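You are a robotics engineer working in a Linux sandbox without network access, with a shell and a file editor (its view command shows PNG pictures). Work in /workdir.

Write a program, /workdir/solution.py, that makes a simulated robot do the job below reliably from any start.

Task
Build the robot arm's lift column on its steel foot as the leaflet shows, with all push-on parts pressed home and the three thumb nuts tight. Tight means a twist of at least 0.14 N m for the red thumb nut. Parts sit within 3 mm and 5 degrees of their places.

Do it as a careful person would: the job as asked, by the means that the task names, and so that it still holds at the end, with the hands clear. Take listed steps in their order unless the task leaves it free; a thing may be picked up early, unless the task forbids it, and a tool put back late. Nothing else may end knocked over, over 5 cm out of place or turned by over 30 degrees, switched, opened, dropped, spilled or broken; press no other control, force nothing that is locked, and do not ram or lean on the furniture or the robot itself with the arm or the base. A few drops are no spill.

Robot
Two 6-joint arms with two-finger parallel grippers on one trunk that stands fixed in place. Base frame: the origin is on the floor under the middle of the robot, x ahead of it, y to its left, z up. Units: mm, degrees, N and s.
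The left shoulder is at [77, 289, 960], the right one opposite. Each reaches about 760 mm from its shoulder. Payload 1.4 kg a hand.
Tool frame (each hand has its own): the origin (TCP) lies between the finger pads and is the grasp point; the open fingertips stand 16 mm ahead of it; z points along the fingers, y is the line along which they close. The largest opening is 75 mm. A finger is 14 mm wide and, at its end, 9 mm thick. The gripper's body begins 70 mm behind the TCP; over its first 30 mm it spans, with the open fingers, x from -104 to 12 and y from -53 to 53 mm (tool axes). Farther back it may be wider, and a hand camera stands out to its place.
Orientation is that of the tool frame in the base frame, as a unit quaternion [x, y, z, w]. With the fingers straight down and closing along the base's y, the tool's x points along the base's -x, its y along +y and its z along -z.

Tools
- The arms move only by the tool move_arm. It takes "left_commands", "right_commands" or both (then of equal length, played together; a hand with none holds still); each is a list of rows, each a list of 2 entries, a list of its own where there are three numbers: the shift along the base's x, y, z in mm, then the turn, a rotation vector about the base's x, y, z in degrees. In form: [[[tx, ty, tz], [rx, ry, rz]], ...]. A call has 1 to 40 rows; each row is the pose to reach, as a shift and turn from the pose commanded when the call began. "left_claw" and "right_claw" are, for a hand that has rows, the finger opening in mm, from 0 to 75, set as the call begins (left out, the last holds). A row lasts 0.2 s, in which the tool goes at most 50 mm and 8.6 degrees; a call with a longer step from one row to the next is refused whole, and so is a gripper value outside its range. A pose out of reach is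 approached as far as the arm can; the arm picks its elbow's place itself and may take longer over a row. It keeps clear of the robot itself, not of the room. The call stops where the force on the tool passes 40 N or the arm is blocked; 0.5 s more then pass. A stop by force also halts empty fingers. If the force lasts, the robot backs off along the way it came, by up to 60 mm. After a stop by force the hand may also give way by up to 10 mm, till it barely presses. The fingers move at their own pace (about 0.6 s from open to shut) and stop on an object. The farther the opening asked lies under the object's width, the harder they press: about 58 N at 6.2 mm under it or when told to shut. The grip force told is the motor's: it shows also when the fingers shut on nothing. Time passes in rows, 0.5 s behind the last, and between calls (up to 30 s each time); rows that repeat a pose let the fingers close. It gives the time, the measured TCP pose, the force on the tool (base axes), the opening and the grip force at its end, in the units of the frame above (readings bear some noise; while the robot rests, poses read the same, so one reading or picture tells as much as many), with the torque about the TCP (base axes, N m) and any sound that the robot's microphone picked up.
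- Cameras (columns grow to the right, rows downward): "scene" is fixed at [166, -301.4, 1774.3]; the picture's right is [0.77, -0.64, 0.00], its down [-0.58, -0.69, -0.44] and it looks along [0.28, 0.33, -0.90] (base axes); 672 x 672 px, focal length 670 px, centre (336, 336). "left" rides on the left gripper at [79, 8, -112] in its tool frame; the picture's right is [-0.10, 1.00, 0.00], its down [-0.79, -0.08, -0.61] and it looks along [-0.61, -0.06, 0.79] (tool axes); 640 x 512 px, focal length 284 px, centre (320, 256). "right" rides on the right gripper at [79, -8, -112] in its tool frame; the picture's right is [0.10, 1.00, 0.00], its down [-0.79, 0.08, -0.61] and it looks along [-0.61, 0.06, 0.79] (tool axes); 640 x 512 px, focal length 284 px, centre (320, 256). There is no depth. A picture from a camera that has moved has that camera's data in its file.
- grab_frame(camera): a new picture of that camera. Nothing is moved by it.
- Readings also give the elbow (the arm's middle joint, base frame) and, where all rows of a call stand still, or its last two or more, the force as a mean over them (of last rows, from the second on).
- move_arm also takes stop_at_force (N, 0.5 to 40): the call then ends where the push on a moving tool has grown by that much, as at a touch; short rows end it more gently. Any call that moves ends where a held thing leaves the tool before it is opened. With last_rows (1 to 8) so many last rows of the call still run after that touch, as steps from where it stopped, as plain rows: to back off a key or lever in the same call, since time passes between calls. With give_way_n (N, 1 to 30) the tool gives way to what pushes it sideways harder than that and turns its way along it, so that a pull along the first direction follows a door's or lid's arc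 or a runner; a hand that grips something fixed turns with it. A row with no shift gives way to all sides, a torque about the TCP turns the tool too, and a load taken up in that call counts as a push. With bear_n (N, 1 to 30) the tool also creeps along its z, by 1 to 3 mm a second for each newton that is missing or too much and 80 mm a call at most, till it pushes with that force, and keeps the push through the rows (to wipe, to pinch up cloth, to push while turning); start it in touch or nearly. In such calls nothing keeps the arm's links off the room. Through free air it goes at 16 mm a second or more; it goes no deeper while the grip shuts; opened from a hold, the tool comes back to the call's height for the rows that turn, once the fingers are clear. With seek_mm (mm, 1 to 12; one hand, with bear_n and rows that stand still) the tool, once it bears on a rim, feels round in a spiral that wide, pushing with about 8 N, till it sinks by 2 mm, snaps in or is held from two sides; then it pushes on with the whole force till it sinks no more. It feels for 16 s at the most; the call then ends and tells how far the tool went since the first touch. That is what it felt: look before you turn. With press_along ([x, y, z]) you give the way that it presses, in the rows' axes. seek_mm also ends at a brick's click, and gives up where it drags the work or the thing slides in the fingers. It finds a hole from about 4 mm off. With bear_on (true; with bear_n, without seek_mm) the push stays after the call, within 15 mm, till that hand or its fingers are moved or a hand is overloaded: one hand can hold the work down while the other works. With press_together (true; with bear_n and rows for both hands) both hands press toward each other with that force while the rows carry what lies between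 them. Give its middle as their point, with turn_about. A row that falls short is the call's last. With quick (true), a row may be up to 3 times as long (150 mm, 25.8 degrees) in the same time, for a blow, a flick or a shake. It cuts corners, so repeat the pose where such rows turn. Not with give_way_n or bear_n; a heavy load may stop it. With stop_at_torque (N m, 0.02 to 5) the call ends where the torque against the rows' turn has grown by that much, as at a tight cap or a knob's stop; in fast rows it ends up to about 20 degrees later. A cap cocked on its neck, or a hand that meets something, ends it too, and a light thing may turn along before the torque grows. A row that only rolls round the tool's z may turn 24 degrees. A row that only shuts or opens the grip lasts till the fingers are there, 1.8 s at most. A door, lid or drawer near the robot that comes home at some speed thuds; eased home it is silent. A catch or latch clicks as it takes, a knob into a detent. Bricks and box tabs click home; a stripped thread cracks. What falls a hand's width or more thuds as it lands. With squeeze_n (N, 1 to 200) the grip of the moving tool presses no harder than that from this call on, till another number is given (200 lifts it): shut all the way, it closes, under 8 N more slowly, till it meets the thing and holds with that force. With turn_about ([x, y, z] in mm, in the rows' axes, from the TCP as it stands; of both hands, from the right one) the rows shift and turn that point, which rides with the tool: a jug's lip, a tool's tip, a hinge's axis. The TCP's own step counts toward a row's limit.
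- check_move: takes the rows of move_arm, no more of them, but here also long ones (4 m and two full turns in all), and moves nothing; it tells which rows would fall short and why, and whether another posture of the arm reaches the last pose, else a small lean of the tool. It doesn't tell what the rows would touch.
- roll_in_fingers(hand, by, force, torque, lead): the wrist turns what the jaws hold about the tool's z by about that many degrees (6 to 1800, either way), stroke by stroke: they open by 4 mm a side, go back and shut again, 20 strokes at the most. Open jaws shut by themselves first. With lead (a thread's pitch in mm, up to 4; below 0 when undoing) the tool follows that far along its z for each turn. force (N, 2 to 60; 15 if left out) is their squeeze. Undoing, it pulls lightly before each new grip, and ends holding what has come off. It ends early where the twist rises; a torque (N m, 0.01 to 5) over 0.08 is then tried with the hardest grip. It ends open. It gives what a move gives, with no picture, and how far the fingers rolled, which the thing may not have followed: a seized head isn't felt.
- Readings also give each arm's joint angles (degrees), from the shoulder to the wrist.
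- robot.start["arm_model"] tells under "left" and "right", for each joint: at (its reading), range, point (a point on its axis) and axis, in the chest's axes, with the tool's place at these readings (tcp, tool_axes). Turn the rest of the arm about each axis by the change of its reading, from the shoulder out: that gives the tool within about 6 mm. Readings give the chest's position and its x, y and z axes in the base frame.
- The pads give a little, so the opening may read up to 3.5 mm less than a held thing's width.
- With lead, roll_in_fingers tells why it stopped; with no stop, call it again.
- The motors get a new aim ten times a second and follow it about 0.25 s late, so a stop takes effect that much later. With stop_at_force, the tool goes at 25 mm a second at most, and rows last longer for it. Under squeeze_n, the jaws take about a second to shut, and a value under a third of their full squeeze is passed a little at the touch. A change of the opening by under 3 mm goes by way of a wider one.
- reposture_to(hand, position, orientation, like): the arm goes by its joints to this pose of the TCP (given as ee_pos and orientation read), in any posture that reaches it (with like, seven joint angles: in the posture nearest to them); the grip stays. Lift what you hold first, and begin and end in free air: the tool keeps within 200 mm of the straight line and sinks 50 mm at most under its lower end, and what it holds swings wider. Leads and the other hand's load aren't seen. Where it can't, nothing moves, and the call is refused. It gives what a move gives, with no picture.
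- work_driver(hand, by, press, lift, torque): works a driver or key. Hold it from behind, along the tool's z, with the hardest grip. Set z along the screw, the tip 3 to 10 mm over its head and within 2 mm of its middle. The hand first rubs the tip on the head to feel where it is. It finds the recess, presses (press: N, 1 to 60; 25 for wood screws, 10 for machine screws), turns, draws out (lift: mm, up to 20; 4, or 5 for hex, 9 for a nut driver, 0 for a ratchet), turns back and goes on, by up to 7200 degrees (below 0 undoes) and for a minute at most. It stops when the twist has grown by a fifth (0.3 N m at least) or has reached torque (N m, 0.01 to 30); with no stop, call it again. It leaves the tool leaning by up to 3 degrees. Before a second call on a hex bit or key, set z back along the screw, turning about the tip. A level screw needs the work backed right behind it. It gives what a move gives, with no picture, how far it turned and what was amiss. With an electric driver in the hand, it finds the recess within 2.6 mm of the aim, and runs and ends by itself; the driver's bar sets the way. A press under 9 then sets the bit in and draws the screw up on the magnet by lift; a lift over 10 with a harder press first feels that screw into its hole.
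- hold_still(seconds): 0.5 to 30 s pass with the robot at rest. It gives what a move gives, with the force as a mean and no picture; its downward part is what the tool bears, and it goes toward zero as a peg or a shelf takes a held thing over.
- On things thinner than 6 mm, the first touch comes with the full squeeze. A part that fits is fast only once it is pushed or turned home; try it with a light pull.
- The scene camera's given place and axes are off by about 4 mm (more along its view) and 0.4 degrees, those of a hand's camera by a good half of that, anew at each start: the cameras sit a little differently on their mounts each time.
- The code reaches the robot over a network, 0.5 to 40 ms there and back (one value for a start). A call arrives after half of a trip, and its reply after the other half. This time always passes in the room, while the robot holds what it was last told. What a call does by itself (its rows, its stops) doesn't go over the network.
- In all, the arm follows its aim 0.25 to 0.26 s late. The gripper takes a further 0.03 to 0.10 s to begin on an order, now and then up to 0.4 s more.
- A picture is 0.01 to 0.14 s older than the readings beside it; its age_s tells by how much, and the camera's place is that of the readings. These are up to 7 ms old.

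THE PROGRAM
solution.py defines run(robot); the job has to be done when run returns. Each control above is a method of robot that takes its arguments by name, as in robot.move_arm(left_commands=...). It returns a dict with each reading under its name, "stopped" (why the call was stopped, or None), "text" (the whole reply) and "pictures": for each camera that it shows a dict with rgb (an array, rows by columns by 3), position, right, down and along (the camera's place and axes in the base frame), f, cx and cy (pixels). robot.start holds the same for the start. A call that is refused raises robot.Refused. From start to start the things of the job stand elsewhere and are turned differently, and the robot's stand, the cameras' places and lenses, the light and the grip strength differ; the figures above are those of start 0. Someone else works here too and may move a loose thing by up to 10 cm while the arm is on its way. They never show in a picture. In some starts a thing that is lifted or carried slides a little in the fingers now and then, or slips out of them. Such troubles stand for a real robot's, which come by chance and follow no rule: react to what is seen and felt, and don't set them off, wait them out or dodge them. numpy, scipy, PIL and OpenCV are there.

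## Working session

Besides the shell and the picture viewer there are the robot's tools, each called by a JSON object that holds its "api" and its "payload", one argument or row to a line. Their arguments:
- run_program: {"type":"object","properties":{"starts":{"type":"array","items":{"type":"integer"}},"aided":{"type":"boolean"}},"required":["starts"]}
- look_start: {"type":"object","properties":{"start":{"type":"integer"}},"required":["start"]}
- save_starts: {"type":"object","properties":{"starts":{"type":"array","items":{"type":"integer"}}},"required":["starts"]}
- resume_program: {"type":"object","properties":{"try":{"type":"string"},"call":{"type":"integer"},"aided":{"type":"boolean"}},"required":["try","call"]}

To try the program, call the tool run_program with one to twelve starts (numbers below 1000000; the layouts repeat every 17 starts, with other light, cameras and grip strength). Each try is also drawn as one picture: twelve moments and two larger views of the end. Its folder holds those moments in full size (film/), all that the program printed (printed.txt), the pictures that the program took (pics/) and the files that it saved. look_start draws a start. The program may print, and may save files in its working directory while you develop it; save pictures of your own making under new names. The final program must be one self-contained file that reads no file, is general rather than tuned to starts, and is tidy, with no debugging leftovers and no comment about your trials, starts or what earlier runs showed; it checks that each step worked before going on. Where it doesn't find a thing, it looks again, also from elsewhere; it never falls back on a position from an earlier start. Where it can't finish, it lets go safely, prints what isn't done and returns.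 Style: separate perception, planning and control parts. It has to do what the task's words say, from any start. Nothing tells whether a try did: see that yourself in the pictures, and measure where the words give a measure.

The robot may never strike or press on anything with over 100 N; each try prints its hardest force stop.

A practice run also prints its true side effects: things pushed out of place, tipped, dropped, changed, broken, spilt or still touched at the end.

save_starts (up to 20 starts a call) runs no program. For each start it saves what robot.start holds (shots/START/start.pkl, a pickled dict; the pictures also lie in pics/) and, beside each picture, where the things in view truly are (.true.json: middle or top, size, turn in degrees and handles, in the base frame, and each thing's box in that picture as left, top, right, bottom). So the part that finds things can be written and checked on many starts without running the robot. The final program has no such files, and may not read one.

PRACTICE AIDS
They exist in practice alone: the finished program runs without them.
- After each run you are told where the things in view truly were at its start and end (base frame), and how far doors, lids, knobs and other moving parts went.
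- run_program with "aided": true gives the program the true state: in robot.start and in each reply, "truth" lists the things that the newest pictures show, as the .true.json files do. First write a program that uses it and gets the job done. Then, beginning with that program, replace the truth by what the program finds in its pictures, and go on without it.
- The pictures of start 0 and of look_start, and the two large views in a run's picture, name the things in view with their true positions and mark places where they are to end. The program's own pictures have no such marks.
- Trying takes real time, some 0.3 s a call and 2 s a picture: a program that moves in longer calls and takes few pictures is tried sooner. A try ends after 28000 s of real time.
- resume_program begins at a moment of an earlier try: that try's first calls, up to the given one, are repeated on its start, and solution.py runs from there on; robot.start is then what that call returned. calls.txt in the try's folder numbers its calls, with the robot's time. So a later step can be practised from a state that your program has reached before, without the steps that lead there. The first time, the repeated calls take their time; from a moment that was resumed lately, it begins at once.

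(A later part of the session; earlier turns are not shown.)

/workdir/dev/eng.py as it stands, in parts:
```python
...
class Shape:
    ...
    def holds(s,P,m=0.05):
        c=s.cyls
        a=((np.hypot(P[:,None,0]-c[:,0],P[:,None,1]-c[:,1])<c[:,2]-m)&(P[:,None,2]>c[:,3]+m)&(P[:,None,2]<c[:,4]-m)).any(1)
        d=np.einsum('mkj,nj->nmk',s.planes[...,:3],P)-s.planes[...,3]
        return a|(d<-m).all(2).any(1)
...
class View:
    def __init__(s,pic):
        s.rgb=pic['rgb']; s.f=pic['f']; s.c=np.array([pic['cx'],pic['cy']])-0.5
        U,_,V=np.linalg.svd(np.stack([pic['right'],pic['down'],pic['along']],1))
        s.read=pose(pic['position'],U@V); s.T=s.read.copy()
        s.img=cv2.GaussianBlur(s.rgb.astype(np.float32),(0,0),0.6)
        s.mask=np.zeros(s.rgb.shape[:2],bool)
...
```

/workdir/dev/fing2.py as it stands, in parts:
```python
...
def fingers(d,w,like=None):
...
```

View /workdir/tmp/a.png

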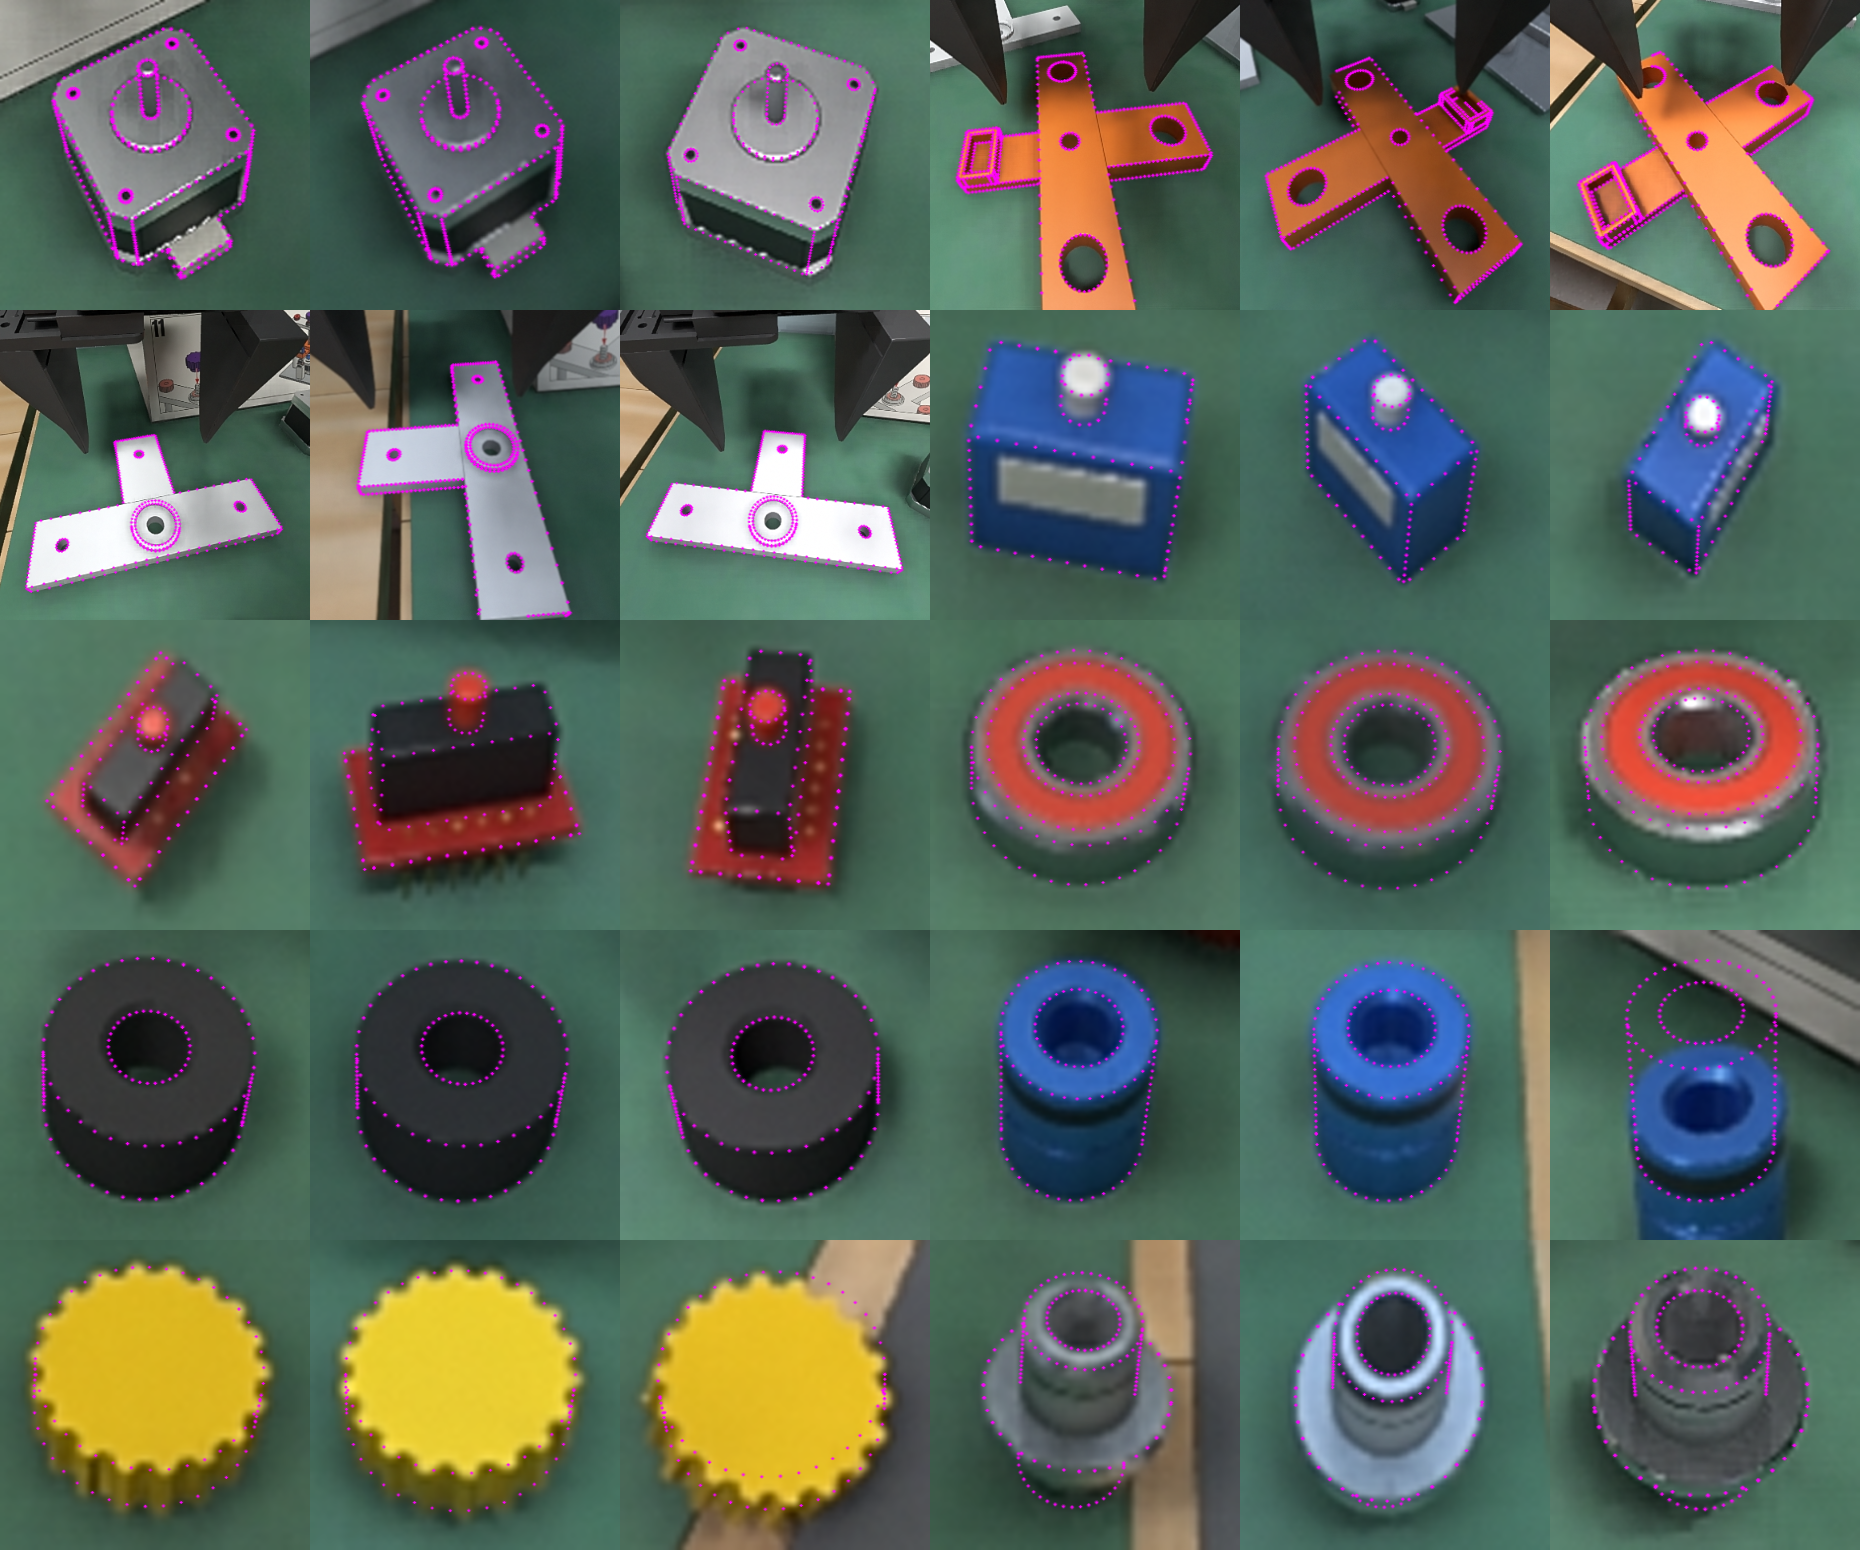

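```bash
mkdir -p /workdir/src; cd /workdir/src
cat > 00_head.py <<'E'
"""Builds the lift column on its steel foot, in the order of the leaflet.

The file has six parts: geometry, models (of the robot and of the kit), perception, planning,
control, and the job that ties them together. Units are mm, degrees and N; poses are 4 x 4
matrices in the robot's base frame unless a comment says otherwise.
"""
from collections import namedtuple
from dataclasses import dataclass, field
from functools import cached_property, lru_cache
from itertools import product

import cv2
import numpy as np
from scipy.optimize import least_squares
from scipy.spatial import ConvexHull
from scipy.spatial.transform import Rotation
E
cat > 10_geometry.py <<'E'
# ======================================================================================
# Geometry
# ======================================================================================

def turn(vector):
    """Rotation matrix of a rotation vector in degrees."""
    return Rotation.from_rotvec(np.radians(vector)).as_matrix()


def turn_vector(R):
    return np.degrees(Rotation.from_matrix(R).as_rotvec())


def pose(place=(0, 0, 0), R=np.eye(3)):
    place, R = np.asarray(place, float), np.asarray(R, float)
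    T = np.zeros(np.broadcast_shapes(place.shape[:-1], R.shape[:-2]) + (4, 4))
    T[..., :3, :3], T[..., :3, 3], T[..., 3, 3] = R, place, 1
    return T


def hinge(axis, angle, place=(0, 0, 0)):
    """Pose turned by angle (or by an array of angles) about axis 0, 1 or 2."""
    a = np.radians(angle)
    R = np.zeros(np.shape(a) + (3, 3))
    i, j = (axis + 1) % 3, (axis + 2) % 3
    R[..., axis, axis] = 1
    R[..., i, i] = R[..., j, j] = np.cos(a)
    R[..., j, i], R[..., i, j] = np.sin(a), -np.sin(a)
    return pose(place, R)


def inv(T):
    return pose(-T[:3, :3].T @ T[:3, 3], T[:3, :3].T)


def apply(T, points):
    """Points (n, 3) moved by one pose or by a stack of poses."""
    return np.asarray(points) @ np.swapaxes(T[..., :3, :3], -1, -2) + T[..., None, :3, 3]


def nudge(T, step):
    """T shifted and turned along its own axes by a 6-vector."""
    step = np.asarray(step, float)
    return T @ pose(step[..., :3], turn(step[..., 3:]))


def gap(A, B):
    """The 6-vector that nudges A onto B."""
    D = inv(A) @ B
    return np.r_[D[:3, 3], turn_vector(D[:3, :3])]


def raised(T, height):
    return pose(np.multiply.outer(height, [0, 0, 1])) @ T


def yaw_of(T):
    return np.degrees(np.arctan2(T[1, 0], T[0, 0]))


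def lean_of(T):
    return np.degrees(np.arccos(np.clip(T[2, 2], -1, 1)))


def wrap(angle, period=360):
    return (angle + period / 2) % period - period / 2


def line(A, B, step=10.0, step_turn=3.0):
    """Poses on the straight way from A (left out) to B."""
    d = gap(A, B)
    n = int(max(np.linalg.norm(d[:3]) / step, np.linalg.norm(d[3:]) / step_turn)) + 1
    return nudge(A, np.arange(1, n + 1)[:, None] / n * d)


def tool_at(place, heading, tilt):
    """Tool pose with level jaws; heading is the way it looks, tilt its lean from straight down."""
    return hinge(2, heading, place) @ hinge(1, 180 - np.asarray(tilt, float))


def box(x0, x1, y0, y1, z0, z1):
    return np.array([[x0, y0], [x1, y0], [x1, y1], [x0, y1]], float), z0, z1


def ring_points(radius, z, n=12, centre=(0, 0)):
    a = (np.arange(n) + 0.5) * 2 * np.pi / n
    return np.c_[centre[0] + radius * np.cos(a), centre[1] + radius * np.sin(a), np.full(n, z)]


def grid(*axes):
    return np.stack(np.meshgrid(*axes, indexing="ij"), -1).reshape(-1, len(axes)).astype(float)


def skin(corners, step):
    """Points about step apart all over the convex hull of the corners."""
    corners = np.asarray(corners, float)
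    points = []
    for face in corners[ConvexHull(corners).simplices]:
        n = int(2 * np.linalg.norm(face - np.roll(face, 1, 0), axis=1).max() / step) + 1
        share = grid(np.arange(n + 1), np.arange(n + 1)) / n
        share = share[share.sum(1) < 1.0001]
        points.append(face[0] + share @ (face[1:] - face[0]))
    points = np.vstack(points)
    return np.vstack([corners, points[np.unique(np.round(points / step), axis=0, return_index=True)[1]]])


class Shape:
    """A solid of upright cylinders (x, y, r, z0, z1), upright convex prisms (outline, z0, z1) and
    convex hulls, with the edges that a picture shows of it. rings (x, y, r, z) and lines (a, b)
    are further edges, such as the rims of holes."""

    def __init__(self, cylinders=(), prisms=(), hulls=(), rings=(), lines=(), step=1.5):
        self.cylinders = np.array(cylinders, float).reshape(-1, 5)
        self.prisms = list(prisms)
        solids = [np.array([[*p, z] for p in o for z in (z0, z1)]) for o, z0, z1 in prisms] + list(hulls)
        faces = [np.unique(ConvexHull(s).equations.round(6), axis=0) for s in solids]
        self.planes = np.tile([0, 0, 0, -1e3], (len(faces), max(map(len, faces), default=1), 1))
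        for planes, face in zip(self.planes, faces):
            planes[:len(face)] = face
        self.corners = np.vstack(solids + [ring_points(r, z, 12, (x, y))
                                           for x, y, r, *ends in self.cylinders for z in ends])
        edges = [np.zeros((0, 9))]

        def add_line(a, b, outward):
            a, b = np.array(a, float), np.array(b, float)
            length = np.linalg.norm(b - a)
            n = int(np.clip(length / step, 1, 24))
            share = (np.arange(n)[:, None] + 0.5) / n
            edges.append(np.c_[a + share * (b - a), np.tile([*(b - a) / length, *outward], (n, 1))])

        def add_circle(x, y, r, z, side):
            unit = ring_points(1, 0, int(np.clip(6.3 * r / step, 10, 48)))
            outward = unit * abs(side) + [0, 0, -side if side else 1]
            edges.append(np.c_[[x, y, z] + r * unit, np.cross([0, 0, 1], unit), outward])

        for outline, z0, z1 in self.prisms:
            along = np.roll(outline, -1, 0) - outline
            out = along[:, ::-1] * [1, -1] / np.linalg.norm(along, axis=1)[:, None]
            for k, corner in enumerate(outline):
                add_line([*corner, z1], [*(corner + along[k]), z1], [*out[k], -1])
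                add_line([*corner, z0], [*(corner + along[k]), z0], [*out[k], 1])
                add_line([*corner, z0], [*corner, z1], [*(out[k] + out[k - 1]), 0])
        for x, y, r, z0, z1 in self.cylinders:
            add_circle(x, y, r, z1, 1)
            add_circle(x, y, r, z0, -1)
        for ring in rings:
            add_circle(*ring, 0)
        for a, b in lines:
            add_line(a, b, (0, 0, 0))
        edges = np.vstack(edges)
        edges = edges[~self.holds(edges[:, :3] + 0.3 * edges[:, 6:])]
        self.points, self.tangents = edges[:, :3], edges[:, 3:6]
        flanks = []
        for x, y, r, z0, z1 in self.cylinders:
            n = int(np.clip((z1 - z0) / step, 1, 20))
            flanks += [(x, y, r, z0 + (k + 0.5) / n * (z1 - z0), side) for k in range(n) for side in (-1, 1)]
        self.flanks = np.array(flanks).reshape(-1, 5)

    def holds(self, points):
        c, z = self.cylinders, points[:, 2:]
        radial = np.linalg.norm(points[:, None, :2] - c[:, :2], axis=2)
        in_cylinder = (radial < c[:, 2] - 0.05) & (z > c[:, 3] + 0.05) & (z < c[:, 4] - 0.05)
        depth = np.einsum("mkj,nj->nmk", self.planes[..., :3], points) + self.planes[..., 3]
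        return in_cylinder.any(1) | (depth < -0.05).all(2).any(1)

    def edges(self, eye):
        """Edge points and their tangents, with the flanks of the cylinders as seen from eye."""
        centre, r, z, side = self.flanks[:, :2], *self.flanks[:, 2:].T
        d = eye[:2] - centre
        a = np.arctan2(d[:, 1], d[:, 0]) + side * np.arccos(r / np.maximum(np.hypot(*d.T), r))
        flank = np.c_[centre + r[:, None] * np.c_[np.cos(a), np.sin(a)], z]
        return np.vstack([self.points, flank]), np.vstack([self.tangents, np.tile([0, 0, 1.0], (len(z), 1))])

    def hides(self, eye, points, grow=-0.12):
        """Which points the solid, grown by so much, hides from eye."""
        rays, c = points - eye, self.cylinders
        with np.errstate(divide="ignore", invalid="ignore"):
            offset = eye[:2] - c[:, :2]
            a, b = (rays[:, :2] ** 2).sum(1)[:, None], rays[:, :2] @ offset.T
            root = np.sqrt(b * b - a * ((offset ** 2).sum(1) - (c[:, 2] + grow) ** 2))
            low, high = (c[:, 3] - grow - eye[2]) / rays[:, 2:], (c[:, 4] + grow - eye[2]) / rays[:, 2:]
            enter = np.maximum((-b - root) / a, np.minimum(low, high)).clip(0)
            leave = np.minimum((-b + root) / a, np.maximum(low, high)).clip(None, 1)
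            hidden = (enter < leave).any(1)
            slope = np.einsum("mkj,nj->nmk", self.planes[..., :3], rays) + 1e-12
            cross = (grow - self.planes[..., 3] - self.planes[..., :3] @ eye) / slope
            enter = np.where(slope < 0, cross, 0).max(2).clip(0)
            leave = np.where(slope > 0, cross, 1).min(2).clip(None, 1)
        return hidden | (enter < leave).any(1)
E
cat > 20_robot.py <<'E'
# ======================================================================================
# Models: the robot
# ======================================================================================

SIDES = {"left": 1, "right": -1}
JOINT_RANGE = np.array([[-120, 120], [-60, 118], [2, 175], [-88, 88], [-75, 75], [-118, 118]], float)
UPPER_ARM, FOREARM, WRIST = 264.0, (245.0, 60.0), 74.0
FLANGE = np.array([-44, 0, -166.3])
LONGEST_STRETCH = 513.0
OPEN = 75.0
FINGER_TIP = 16.0


def shoulder(side):
    return np.array([60, 300 * side, 959.9])


def link_poses(side, q):
    """Poses of forearm, wrist and tool for joint angles q (..., 6)."""
    q = np.moveaxis(np.asarray(q, float), -1, 0)
    forearm = hinge(2, q[0], shoulder(side)) @ hinge(1, q[1], (20, 0, 0)) @ hinge(1, q[2] - 90, (0, 0, UPPER_ARM))
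    wrist = forearm @ hinge(1, q[3] - 90, (FOREARM[0], 0, FOREARM[1]))
    return forearm, wrist, wrist @ hinge(0, q[4], (0, 0, -WRIST)) @ hinge(2, q[5]) @ hinge(1, 180, FLANGE)


def forward(side, q):
    return link_poses(side, q)[2]


def inverse(side, T):
    """Joint angles for tool poses T, and the slack left to the nearest limit (below 0: no reach)."""
    centre = T[..., :3, 3] + T[..., :3, :3] @ FLANGE - shoulder(side)
    azimuth = np.degrees(np.arctan2(centre[..., 1], centre[..., 0]))
    R = (hinge(2, -azimuth) @ T)[..., :3, :3]
    pitch = np.degrees(np.arctan2(R[..., 0, 2], -R[..., 2, 2]))
    R = hinge(1, pitch)[..., :3, :3] @ R
    yaw = np.degrees(np.arcsin(np.clip(R[..., 1, 2], -1, 1)))
    roll = np.degrees(np.arctan2(-R[..., 0, 1], -R[..., 0, 0]))
    out = np.hypot(centre[..., 0], centre[..., 1]) - WRIST * np.sin(np.radians(pitch)) - 20
    up = centre[..., 2] + WRIST * np.cos(np.radians(pitch))
    stretch, lower = np.hypot(out, up), np.hypot(*FOREARM)

    def corner(a, b, c):
        return np.degrees(np.arccos(np.clip((a * a + b * b - c * c) / (2 * a * b), -1, 1)))

    lift = np.degrees(np.arctan2(out, up)) - corner(UPPER_ARM, stretch, lower)
    elbow = 180 - corner(UPPER_ARM, lower, stretch) + np.degrees(np.arctan2(FOREARM[1], FOREARM[0]))
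    q = np.stack([azimuth, lift, elbow, 180 - pitch - lift - elbow, yaw, roll], -1)
    slack = np.minimum(q - JOINT_RANGE[:, 0], JOINT_RANGE[:, 1] - q).min(-1)
    return q, np.minimum(slack, LONGEST_STRETCH - stretch)


# A finger is a blade: rows of (z, x of its back edge, x of its front edge, thickness), tool frame.
BLADE = [(16, -6.4, 5.6, 3.0), (-7, -25, 6, 6.7), (-11, -29, 6, 7.4), (-25, -45, 6.3, 12.7),
         (-38, -75, 6.6, 18), (-45, -104, 7, 22), (-56, -104, 12, 22)]
PALM = grid((-104, 12), (-42, 42), (-90, -56))


def finger_hulls(opening):
    return [np.array([(x, side * (opening / 2 + y), z) for z, back, front, thick in rows
                      for x in (back, front) for y in (0, thick)])
            for side in (-1, 1) for rows in zip(BLADE, BLADE[1:])]


@lru_cache(64)
def hand_shape(opening):
    """The hand as its own camera sees it, with the outline of the fingers as edges."""
    lines = []
    for side in (-1, 1):
        back = [(4.5, 0.1, 16), (-6.4, 0.2, 16), (-25.3, 0.6, -7), (-45, 2.6, -25)]
        front = [(5.6, 3, 15), (6, 7.4, -11.3), (6.4, 14.7, -29.8), (7, 22.3, -49.6)]
        for chain in [back, front] + [[(5.6, 0.7, 16), (5.6, 1.3, 16)]] * 3:
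            chain = [(x, side * (opening / 2 + y), z) for x, y, z in chain]
            lines += zip(chain, chain[1:])
    return Shape(hulls=finger_hulls(opening) + [PALM], lines=lines)


def drum(axis, radius, start, end, centre=(0, 0, 0)):
    ends = np.vstack([ring_points(radius, start), ring_points(radius, end)])
    return np.roll(ends, axis + 1, axis=1) + centre


@lru_cache(64)
def hand_points(side, opening):
    """Points all over the hand and its camera, tool frame."""
    hulls = finger_hulls(opening) + [PALM, drum(2, 31, -170, -90, (-44, 0, 0)),
                                     grid((-20, 80), (-12, 12), (-132, -108)),
                                     grid((68, 108), 8 * side + np.array([-18, 18]), (-140, -100))]
    return np.vstack([skin(hull, 5.0) for hull in hulls])


WRIST_POINTS = np.vstack([skin(drum(0, 33, -35, 88, (0, 0, -WRIST)), 8), skin(drum(1, 35, -42, 42), 8),
                          skin(grid((0, 88), (-33, 33), (-WRIST, 0)), 8)])
FOREARM_POINTS = skin(drum(0, 38, 40, FOREARM[0], (0, 0, FOREARM[1])), 9)
E
cat > 30_kit.py <<'E'
# ======================================================================================
# Models: the kit. A part's frame stands on its lowest point; the foot's has the motor's axis
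# as z and looks along y at the rear rod.
# ======================================================================================

TABLE = 742.0
RODS = [(-58, 0), (58, 0), (0, 58)]
FRONT = (0, -52)


def frame(x, y, inner, z0, z1, centre=(0, 0)):
    """The four walls of a pocket."""
    (u, v), (a, b) = centre, inner
    return [box(u - x, u - a, v - y, v + y, z0, z1), box(u + a, u + x, v - y, v + y, z0, z1),
            box(u - x, u + x, v + b, v + y, z0, z1), box(u - x, u + x, v - y, v - b, z0, z1)]


def tee(height):
    return [box(-76, 76, -18, 18, 0, height), box(-18, 18, 18, 76, 0, height)]


def octagon(a, c, z0, z1):
    return np.array([[a, -c], [a, c], [c, a], [-c, a], [-a, c], [-a, -c], [-c, -a], [c, -a]], float), z0, z1


FOOT = Shape(
    cylinders=[(x, y, *piece) for x, y in RODS for piece in ((12, 8, 74.3), (4.85, 74.3, 173.7), (2.7, 173.7, 191.4))],
    prisms=[box(-84.8, 84.8, -70, 79.5, 7.9, 8), *frame(24.8, 24.8, (21.4, 21.4), 8, 18.5)[:3],
            box(-24.8, -9.1, -24.8, -21.4, 8, 18.5), box(9.1, 24.8, -24.8, -21.4, 8, 18.5),
            box(-12.8, 12.8, -60.7, -43.4, 8, 52.2), box(-8.5, 8.5, -58.7, -55.1, 52.2, 60.6),
            box(-8.5, 8.5, -48.6, -45, 52.2, 60.6)], step=2.0)

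# A grip: the point of the part between the pads, the headings of the hand about it (None: any),
# the width there, and the least and greatest height of that point above the finger tips' end.
Grip = namedtuple("Grip", "point headings width")


@dataclass
class Kind:
    name: str
    shape: Shape
    spots: dict
    symmetry: int
    grips: list
    seats: list
    entry: float
    extra: dict = field(default_factory=dict)

    @property
    def height(self):
        return self.shape.corners[:, 2].max()


def disc(name, radius, height, holes, spots, grip_height, seats, entry, **more):
    shape = Shape([(0, 0, radius, 0, height)], rings=[(0, 0, r, height) for r in holes])
    return Kind(name, shape, spots, 0, [Grip((0, 0, grip_height), None, 2 * radius)], seats, entry, **more)


def on_rods(z):
    return [(x, y, z) for x, y in RODS[::-1]]


MOTOR = Kind(
    "stepper motor",
    Shape([(0, 0, 10.5, 38, 39.7), (0, 0, 2.3, 39.7, 60)], [octagon(21, 16.8, 0, 38), box(-8, 8, -28, -21, 1.5, 7.5)],
          rings=[(x, y, 1.5, 38) for x, y in product((-15.5, 15.5), repeat=2)]),
    {"grey": ring_points(16, 38)}, 1, [Grip((0, 0, 28), (0, 90, 180, 270), 42)], [(0, 0, 8)], 11)
SWITCH = Kind(
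    "limit switch",
    Shape([(0, 0, 1.9, 21, 26)], [box(-12, 12, -7.6, 7.6, 8.6, 9.6), box(-9.7, 9.7, -3.4, 3.4, 9.6, 21)]),
    {"red": grid((-11, -5, 5, 11), (-6.3, 6.3), [9.6]), "black": grid((-7.5, -5, 5, 7.5), [0], (16, 20))}, 2,
    [Grip((0, 0, 16), (90, 270), 19.4), Grip((0, 0, 16), (0, 180), 6.9)], [(*FRONT, 53)], 8)
COUPLER = disc("shaft coupler", 9.5, 25, [5.3], {"blue": np.vstack([ring_points(7.4, 25), ring_points(5, 8)])},
               16, [(0, 0, 56)], 12)
SPINDLE = Kind(
    "spindle", Shape([(0, 0, 4, 0, 18), (0, 0, 11, 18, 21.5), (0, 0, 5, 21.5, 31), (0, 0, 4, 31, 139)]),
    {"brass": ring_points(8.5, 21.5)}, 0, [Grip((0, 0, 118), None, 8)], [(0, 0, 69)], 12)
STOP = disc("bump stop", 14, 16, [5.4], {"black": np.vstack([ring_points(10, 16), ring_points(10, 5)])},
            9, on_rods(74), 118)
CARRIAGE = Kind(
    "carriage",
    Shape(prisms=tee(17.5) + [box(-15, 15, -61, -18, 0, 7.7), *frame(15, 9.5, (12.1, 6.6), 7.7, 17.5, FRONT)],
          rings=[(x, y, 10, 17.5) for x, y in RODS] + [(0, 0, 5.5, 17.5)], step=2.5),
    {"orange": np.r_[grid((-72, -40, -20, 20, 40, 72), (-12, 12), [17]), grid((-12, 12), (-50, -30, 30, 45, 72), [8])]},
    1, [Grip((0, -52, 10), (90, 270), 30)], [(0, 0, 90)], 118)
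BUSH = Kind(
    "rod bearing",
    Shape([(0, 0, 9.3, 0, 16), (0, 0, 15, 16, 19.5), (0, 0, 9.2, 19.5, 36)], rings=[(0, 0, 5.7, 36)]),
    {"grey": np.vstack([ring_points(12.3, 19.5), ring_points(7.4, 36)])}, 0, [Grip((0, 0, 29), None, 18.5)], on_rods(92), 100)
SERVO = Kind(
    "servo", Shape([(0, 0, 2.5, 26, 32)], [box(-11.5, 11.5, -6, 6, 0, 26)]),
    {"blue": grid((-9.5, -6, 6, 9.5), (-4, 4), [26])}, 2,
    [Grip((0, 0, 20), (90, 270), 23), Grip((0, 0, 20), (0, 180), 12)], [(*FRONT, 98)], 10)
PINION = Kind(
    "pinion", Shape([(0, 0, 5, 0, 6), (0, 0, 11.5, 6, 14)]), {"yellow": np.vstack([ring_points(9, 14), ring_points(4, 14, 4)])}, 0,
    [Grip((0, 0, 10), None, 24)], [(*FRONT, 125)], 5)
PLATE = Kind(
    "top plate",
    Shape([(0, 0, 15.1, 10, 13)], tee(10), rings=[(x, y, 3.5, 10) for x, y in RODS] + [(0, 0, 12.8, 13)], step=2.5),
    {"white": np.r_[grid((-72, -45, -25, 25, 45, 72), (-12, 12), [10]), grid((-12, 12), (30, 45, 72), [10])]}, 1,
    [Grip((0, 36, 6), (90, 270), 36), Grip((-36, 0, 6), (0, 180), 36), Grip((36, 0, 6), (0, 180), 36)], [(0, 0, 174)], 34)
BEARING = disc("ball bearing", 12, 8, [10.3, 6.3, 4.9], {"red": ring_points(8.3, 8)}, 5, [(0, 0, 184)], 24)
NUT = disc("thumb nut", 11, 12, [3], {"red": np.vstack([ring_points(7.5, 12), ring_points(7.5, 4)])},
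           7, on_rods(184), 8)
WHEEL = disc("hand wheel", 14.5, 20, [], {"purple": np.vstack([ring_points(11, 20), ring_points(4, 20, 4)])},
             14, [(0, 0, 196)], 12)

ORDER = [MOTOR, SWITCH, COUPLER, SPINDLE, STOP, CARRIAGE, BUSH, SERVO, PINION, PLATE, BEARING, NUT, WHEEL]
E
cat > 40_view.py <<'E'
# ======================================================================================
# Perception: pictures, and fitting shapes to their edges
# ======================================================================================

class View:
    """A picture with the pose of its camera. blockers are (shape, pose, growth) of what hides things."""

    def __init__(self, picture, camera, blockers=()):
        self.rgb, self.focal = picture["rgb"], picture["f"]
        self.centre = np.array([picture["cx"], picture["cy"]]) - 0.5
        self.camera, self.blockers = camera, list(blockers)

    @cached_property
    def smooth(self):
        return cv2.GaussianBlur(self.rgb.astype(np.float32), (0, 0), 0.6)

    @cached_property
    def edge_maps(self):
        """How clearly each pixel lies on an edge, for each of 8 directions of its normal."""
        gx, gy = cv2.Sobel(self.smooth, -1, 1, 0), cv2.Sobel(self.smooth, -1, 0, 1)
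        scale = (self.smooth.mean(2) + 60) * 0.8
        slopes = [np.linalg.norm(gx * np.cos(a) + gy * np.sin(a), axis=2) / scale for a in np.arange(8) * np.pi / 8]
        return np.array([cv2.GaussianBlur(np.clip(slopes[k] - slopes[k - 4], 0, 1) * 255, (0, 0), 1.0)
                         for k in range(8)]).astype(np.uint8)

    def project(self, points, T=np.eye(4)):
        seen = apply(inv(self.camera) @ T, points)
        return seen[..., :2] / seen[..., 2:].clip(1) * self.focal + self.centre

    def inside(self, pixels):
        return ((pixels > 3) & (pixels < np.array(self.rgb.shape[1::-1]) - 4)).all(-1)

    def lookup(self, image, pixels, *channel):
        u, v = np.moveaxis(np.round(pixels).astype(int), -1, 0)
        return image[(*channel, v.clip(0, self.rgb.shape[0] - 1), u.clip(0, self.rgb.shape[1] - 1))]

    def shows(self, points, others=()):
        """Which of these base-frame points are in the picture and hidden by nothing."""
        eye = self.camera[:3, 3]
        seen = self.inside(self.project(points)) & ((points - eye) @ self.camera[:3, 2] > 20)
        for shape, T, grow in [*self.blockers, *others]:
            local = inv(T)
            seen[seen] = ~shape.hides(apply(local, [eye])[0], apply(local, points[seen]), grow)
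        return seen

    def outline(self, bodies, T, others=()):
        """The visible edges of bodies, given as (shape, pose in T): their points in T's frame,
        their pixels and their normals in the picture."""
        points, tangents = [], []
        for shape, local in bodies:
            p, t = shape.edges(apply(inv(T @ local), [self.camera[:3, 3]])[0])
            points.append(apply(local, p))
            tangents.append(t @ local[:3, :3].T)
        points, tangents = np.vstack(points), np.vstack(tangents)
        seen = self.shows(apply(T, points), [(shape, T @ local, -0.12) for shape, local in bodies] + list(others))
        pixels = self.project(points[seen], T)
        along = self.project(points[seen] + 0.1 * tangents[seen], T) - pixels
        along /= np.linalg.norm(along, axis=1)[:, None] + 1e-12
        return points[seen], pixels, along[:, ::-1] * [1, -1]

    def edges_near(self, pixels, normals, reach):
        """For each pixel, how far along its normal the likeliest edge lies, and how clear that is."""
        if not len(pixels):
            return np.zeros(0), np.zeros(0)
        steps = np.arange(-reach - 1, reach + 1.01, 0.5)
        places = pixels[:, None] + steps[:, None] * normals[:, None]
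        along = normals[:, None, ::-1] * [1, -1]
        colours = sum(cv2.remap(self.smooth, (places + k * along).astype(np.float32), None, cv2.INTER_LINEAR,
                                borderMode=cv2.BORDER_REPLICATE) for k in (-1, 0, 1)) / 3
        slope = 100 * np.linalg.norm(colours[:, 2:] - colours[:, :-2], axis=2) / (colours[:, 1:-1].mean(2) + 60)
        peak = (slope[:, 1:-1] >= slope[:, :-2]) & (slope[:, 1:-1] > slope[:, 2:])
        merit = peak * np.sqrt(slope[:, 1:-1]) * np.exp(-0.5 * (steps[2:-2] / (0.7 * reach)) ** 2)
        best, rows = merit.argmax(1), np.arange(len(pixels))
        before, at, after = (slope[rows, best + k] for k in range(3))
        offset = steps[best + 2] + 0.25 * (before - after) / np.minimum(before - 2 * at + after, -1e-6)
        clearness = (merit.max(1) > 0) * np.clip((at - 4) / 12, 0, 1)
        return np.where(clearness > 0, offset, 0), clearness

    def leverage(self, T, points, normals):
        """Pixels that each edge point moves along its normal for each nudge of T."""
        local = inv(self.camera) @ T
        seen = apply(local, points)
        pull = self.focal / seen[:, 2:] * np.c_[normals, -(normals * seen[:, :2]).sum(1) / seen[:, 2]]
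        pull = pull @ local[:3, :3]
        return np.c_[pull, np.radians(np.cross(points, pull))]


# quality: the share of the expected edges that were found; information: inverse covariance of a nudge.
Fit = namedtuple("Fit", "pose quality edges information")
EDGE_NOISE = 0.8


def alone(shape):
    return [(shape, np.eye(4))]


def fit(views, bodies, start, spread, prior=None, others=(), reaches=(4, 3, 3, 2, 2, 1.5)):
    """The pose near start at which the edges of bodies best match the views, given that it lies
    within about spread (a 6-vector) of prior."""
    T, prior = start, start if prior is None else prior
    stiffness = np.diag(1 / np.asarray(spread, float) ** 2)
    for reach in reaches:
        rows = []
        for view in views:
            points, pixels, normals = view.outline(bodies, T, others)
            rows.append(np.c_[view.leverage(T, points, normals), *view.edges_near(pixels, normals, reach)])
        rows = np.vstack(rows)
        J, offset, clearness = rows[:, :6], rows[:, 6], rows[:, 7]
        step, drift = np.zeros(6), gap(T, prior)
        for _ in range(4):
            weight = clearness / (1 + ((offset - J @ step) / (0.3 * reach)) ** 2) / EDGE_NOISE ** 2
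            information = J.T @ (weight[:, None] * J)
            step = np.linalg.solve(information + stiffness, J.T @ (weight * offset) + stiffness @ drift)
        T = nudge(T, step)
    found = (clearness * (abs(offset - J @ step) < 0.8)).sum()
    return Fit(T, found / max(len(rows), 20), len(rows), information)


def edge_scores(view, bodies, T, guesses, others=(), most=250):
    """How well the outline that bodies have at T matches the picture at each of the guessed poses."""
    points, _, normals = view.outline(bodies, T, others)
    if len(points) < 8:
        return np.zeros(len(guesses))
    thin = slice(None, None, len(points) // most + 1)
    channel = np.round(np.arctan2(normals[thin, 1], normals[thin, 0]) * 8 / np.pi).astype(int) % 8
    return view.lookup(view.edge_maps, view.project(points[thin], guesses), channel).mean(1) / 255


def camera_pose(picture):
    U, _, V = np.linalg.svd(np.stack([picture["right"], picture["down"], picture["along"]], 1))
    return pose(picture["position"], U @ V)


def swing_search(view, bodies, T, angle, others=()):
    """T swung about the camera, by up to angle, to where its outline matches best."""
    steps = np.arange(-angle, angle + 0.01, 0.4)
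    guesses = view.camera @ pose(R=turn(grid(steps, steps, steps[len(steps) // 2 % 3::3]))) @ inv(view.camera) @ T
    return guesses[edge_scores(view, bodies, T, guesses, others, 150).argmax()]


def fit_mount(picture, mount, opening):
    """The true pose of a hand's camera in the tool frame, from the outline of the open fingers."""
    view, hand = View(picture, np.eye(4)), hand_shape(opening)
    points = apply(inv(mount), hand.points)
    outline = Shape(hulls=[PALM - [0, 0, 1000]])
    outline.points, outline.tangents = points, hand.tangents @ mount[:3, :3]
    result = fit([view], alone(outline), np.eye(4), [1.5, 1.5, 3, 0.15, 0.15, 0.15], reaches=(9, 8, 6, 4, 4, 3, 2, 1.5))
    return mount @ inv(result.pose), result.quality
E
cat > ../dev/build.py <<'E'
import glob,sys
def source(pattern='/workdir/src/[0-9]*.py'):
    return '\n\n'.join(open(f).read().rstrip('\n')+'\n' for f in sorted(glob.glob(pattern)))
if __name__=='__main__':
    open('/workdir/dev/lib.py','w').write(source())
    if len(sys.argv)>1:
        extra='' if sys.argv[1]=='final' else ''.join('\n\n'+open(f'/workdir/dev/{n}.py').read() for n in sys.argv[1:])
        open('/workdir/solution.py','w').write(source()+extra)
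E
cd ../dev; python build.py; cat > t1.py <<'E'
from lib import *
import pickle,time
np.set_printoptions(precision=2,suppress=True,linewidth=190)
q=np.random.uniform([-60,0,60,-60,-60,-100],[60,60,140,60,60,100],(5,6))
print(np.abs(inverse(1,forward(1,q))[0]-q).max())
print(len(hand_points(1,40)),len(WRIST_POINTS),len(FOREARM_POINTS))
for s in range(17):
    d=pickle.load(open(f'../shots/{s}/start.pkl','rb'))
    for h in SIDES:
        E=pose(d[h+'_ee_pos'],Rotation.from_quat(d[h+'_orientation']).as_matrix())
        M=inv(E)@camera_pose(d['pictures'][h]); t=time.time()
        m,ql=fit_mount(d['pictures'][h],M,round(d[h+'_grip_width']))
        if s in(0,1,4,13): print(s,h,inverse(SIDES[h],E),d[h+'_joint angles'],gap(M,m),round(ql,2))
    print(s,d['left_ee_pos'],d['right_ee_pos'],d['pictures']['scene']['position'])
print(d['pictures']['left']['position'],d['pictures']['left']['right'])
E
python t1.py
```

```text
2.842170943040401e-14
5014 1556 870
0 left (array([-32.32,  17.99,  83.42,  78.4 ,  -0.29,  32.09]), np.float64(9.601345083431895)) [32.3, 18.0, 0.0, 83.4, 78.4, 89.7, 32.1] [ 2.64 -0.12  1.78  0.05  0.05 -0.11] 0.92
0 right (array([-33.08,   5.02,  91.  ,  83.54,  -0.26,  32.85]), np.float64(4.460183615470797)) [-33.0, 5.1, 0.0, 91.0, 83.5, 90.3, -32.8] [-0.63  0.36  6.33  0.05  0.05  0.15] 0.97
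0 [315.0, 110.0, 981.0] [262.7, -461.4, 1016.4] [ 166.  -301.4 1774.3]
1 left (array([-43.04,  14.85,  87.53,  77.46,   0.16,  42.93]), np.float64(10.54415151243279)) [43.0, 14.9, 0.0, 87.5, 77.5, 90.1, 42.9] [ 2.63  2.33 -0.88 -0.01  0.06 -0.08] 1.0
1 right (array([ 14.51,  11.24,  87.1 ,  81.58,  -0.14, -14.39]), np.float64(6.418384679850732)) [14.5, 11.2, 0.0, 87.1, 81.6, 90.1, 14.4] [ 1.75 -1.05  2.18 -0.11  0.02  0.11] 0.99
1 [265.2, 68.0, 980.7] [328.7, -219.6, 1002.3] [ -24.2  173.6 2141.8]
2 [295.4, 154.8, 980.8] [262.8, -457.6, 980.0] [ 249.4 -598.  1617.1]
3 [259.4, 84.5, 1023.8] [296.4, -154.7, 980.9] [ -147.7 -1042.   1384.4]
4 left (array([-45.54,  20.07,  80.69,  79.08,   0.16,  45.31]), np.float64(8.920597414473065)) [45.5, 20.1, 0.0, 80.7, 79.1, 90.1, 45.3] [ 0.03  1.75 -3.55 -0.13 -0.06 -0.14] 0.98
4 right (array([-43.33,   2.96, 101.59,  75.23,  -0.41,  43.1 ]), np.float64(12.773016427005928)) [-43.3, 2.9, 0.0, 101.7, 75.2, 90.5, -43.1] [-0.93 -1.32  2.69  0.    0.05  0.23] 0.98
4 [270.7, 41.3, 980.6] [223.8, -497.5, 979.9] [  96.8 -188.2 1813.4]
5 [267.7, 54.5, 982.0] [302.7, -253.6, 981.8] [  25.6  107.5 1738. ]
6 [310.2, 125.1, 981.8] [268.9, -450.7, 1025.5] [  69.1 -210.2 2123.5]
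7 [307.1, 130.4, 981.0] [248.0, -477.0, 979.8] [  70.3 -150.5 2145.8]
8 [310.1, 124.5, 980.9] [260.8, -464.5, 980.3] [ 166.9 -355.5 1783.4]
9 [337.6, 205.8, 980.7] [289.5, -416.4, 979.2] [ -43.5  870.  1112.4]
10 [266.3, 59.5, 1015.2] [301.5, -143.3, 980.9] [-139.6 -736.5 1117.5]
11 [261.2, 79.1, 1012.3] [309.5, -126.2, 981.7] [  -4.9 1021.2 1651.3]
12 [296.8, 154.4, 981.8] [294.0, -159.3, 981.5] [  20.  -732.9 1210. ]
13 left (array([-9.99,  4.93, 99.27, 75.74, -0.34,  9.76]), np.float64(12.257619877891756)) [10.0, 5.0, 0.0, 99.3, 75.7, 89.6, 9.8] [ 1.46  2.16 -4.03 -0.    0.15  0.14] 0.98
13 right (array([-19.11,   5.77,  98.5 ,  75.57,  -0.43,  19.34]), np.float64(12.426808277114858)) [-19.1, 5.7, 0.0, 98.6, 75.5, 90.4, -19.3] [-0.87  0.3   2.48  0.17 -0.05 -0.07] 0.96
13 [306.5, 248.0, 980.7] [298.5, -399.4, 980.0] [  64.7  -75.2 1834.5]
14 [267.4, 58.3, 980.9] [238.1, -486.3, 979.8] [  40.1  916.6 1611.4]
15 [316.6, 108.3, 980.8] [291.9, -161.5, 1025.1] [ 167.6  834.2 1262.8]
16 [271.2, 37.8, 981.9] [213.2, -508.7, 981.2] [ 144.9 -235.7 1807. ]
[ 191.6   46.1 1092.7] [0.1 1.  0. ]
```

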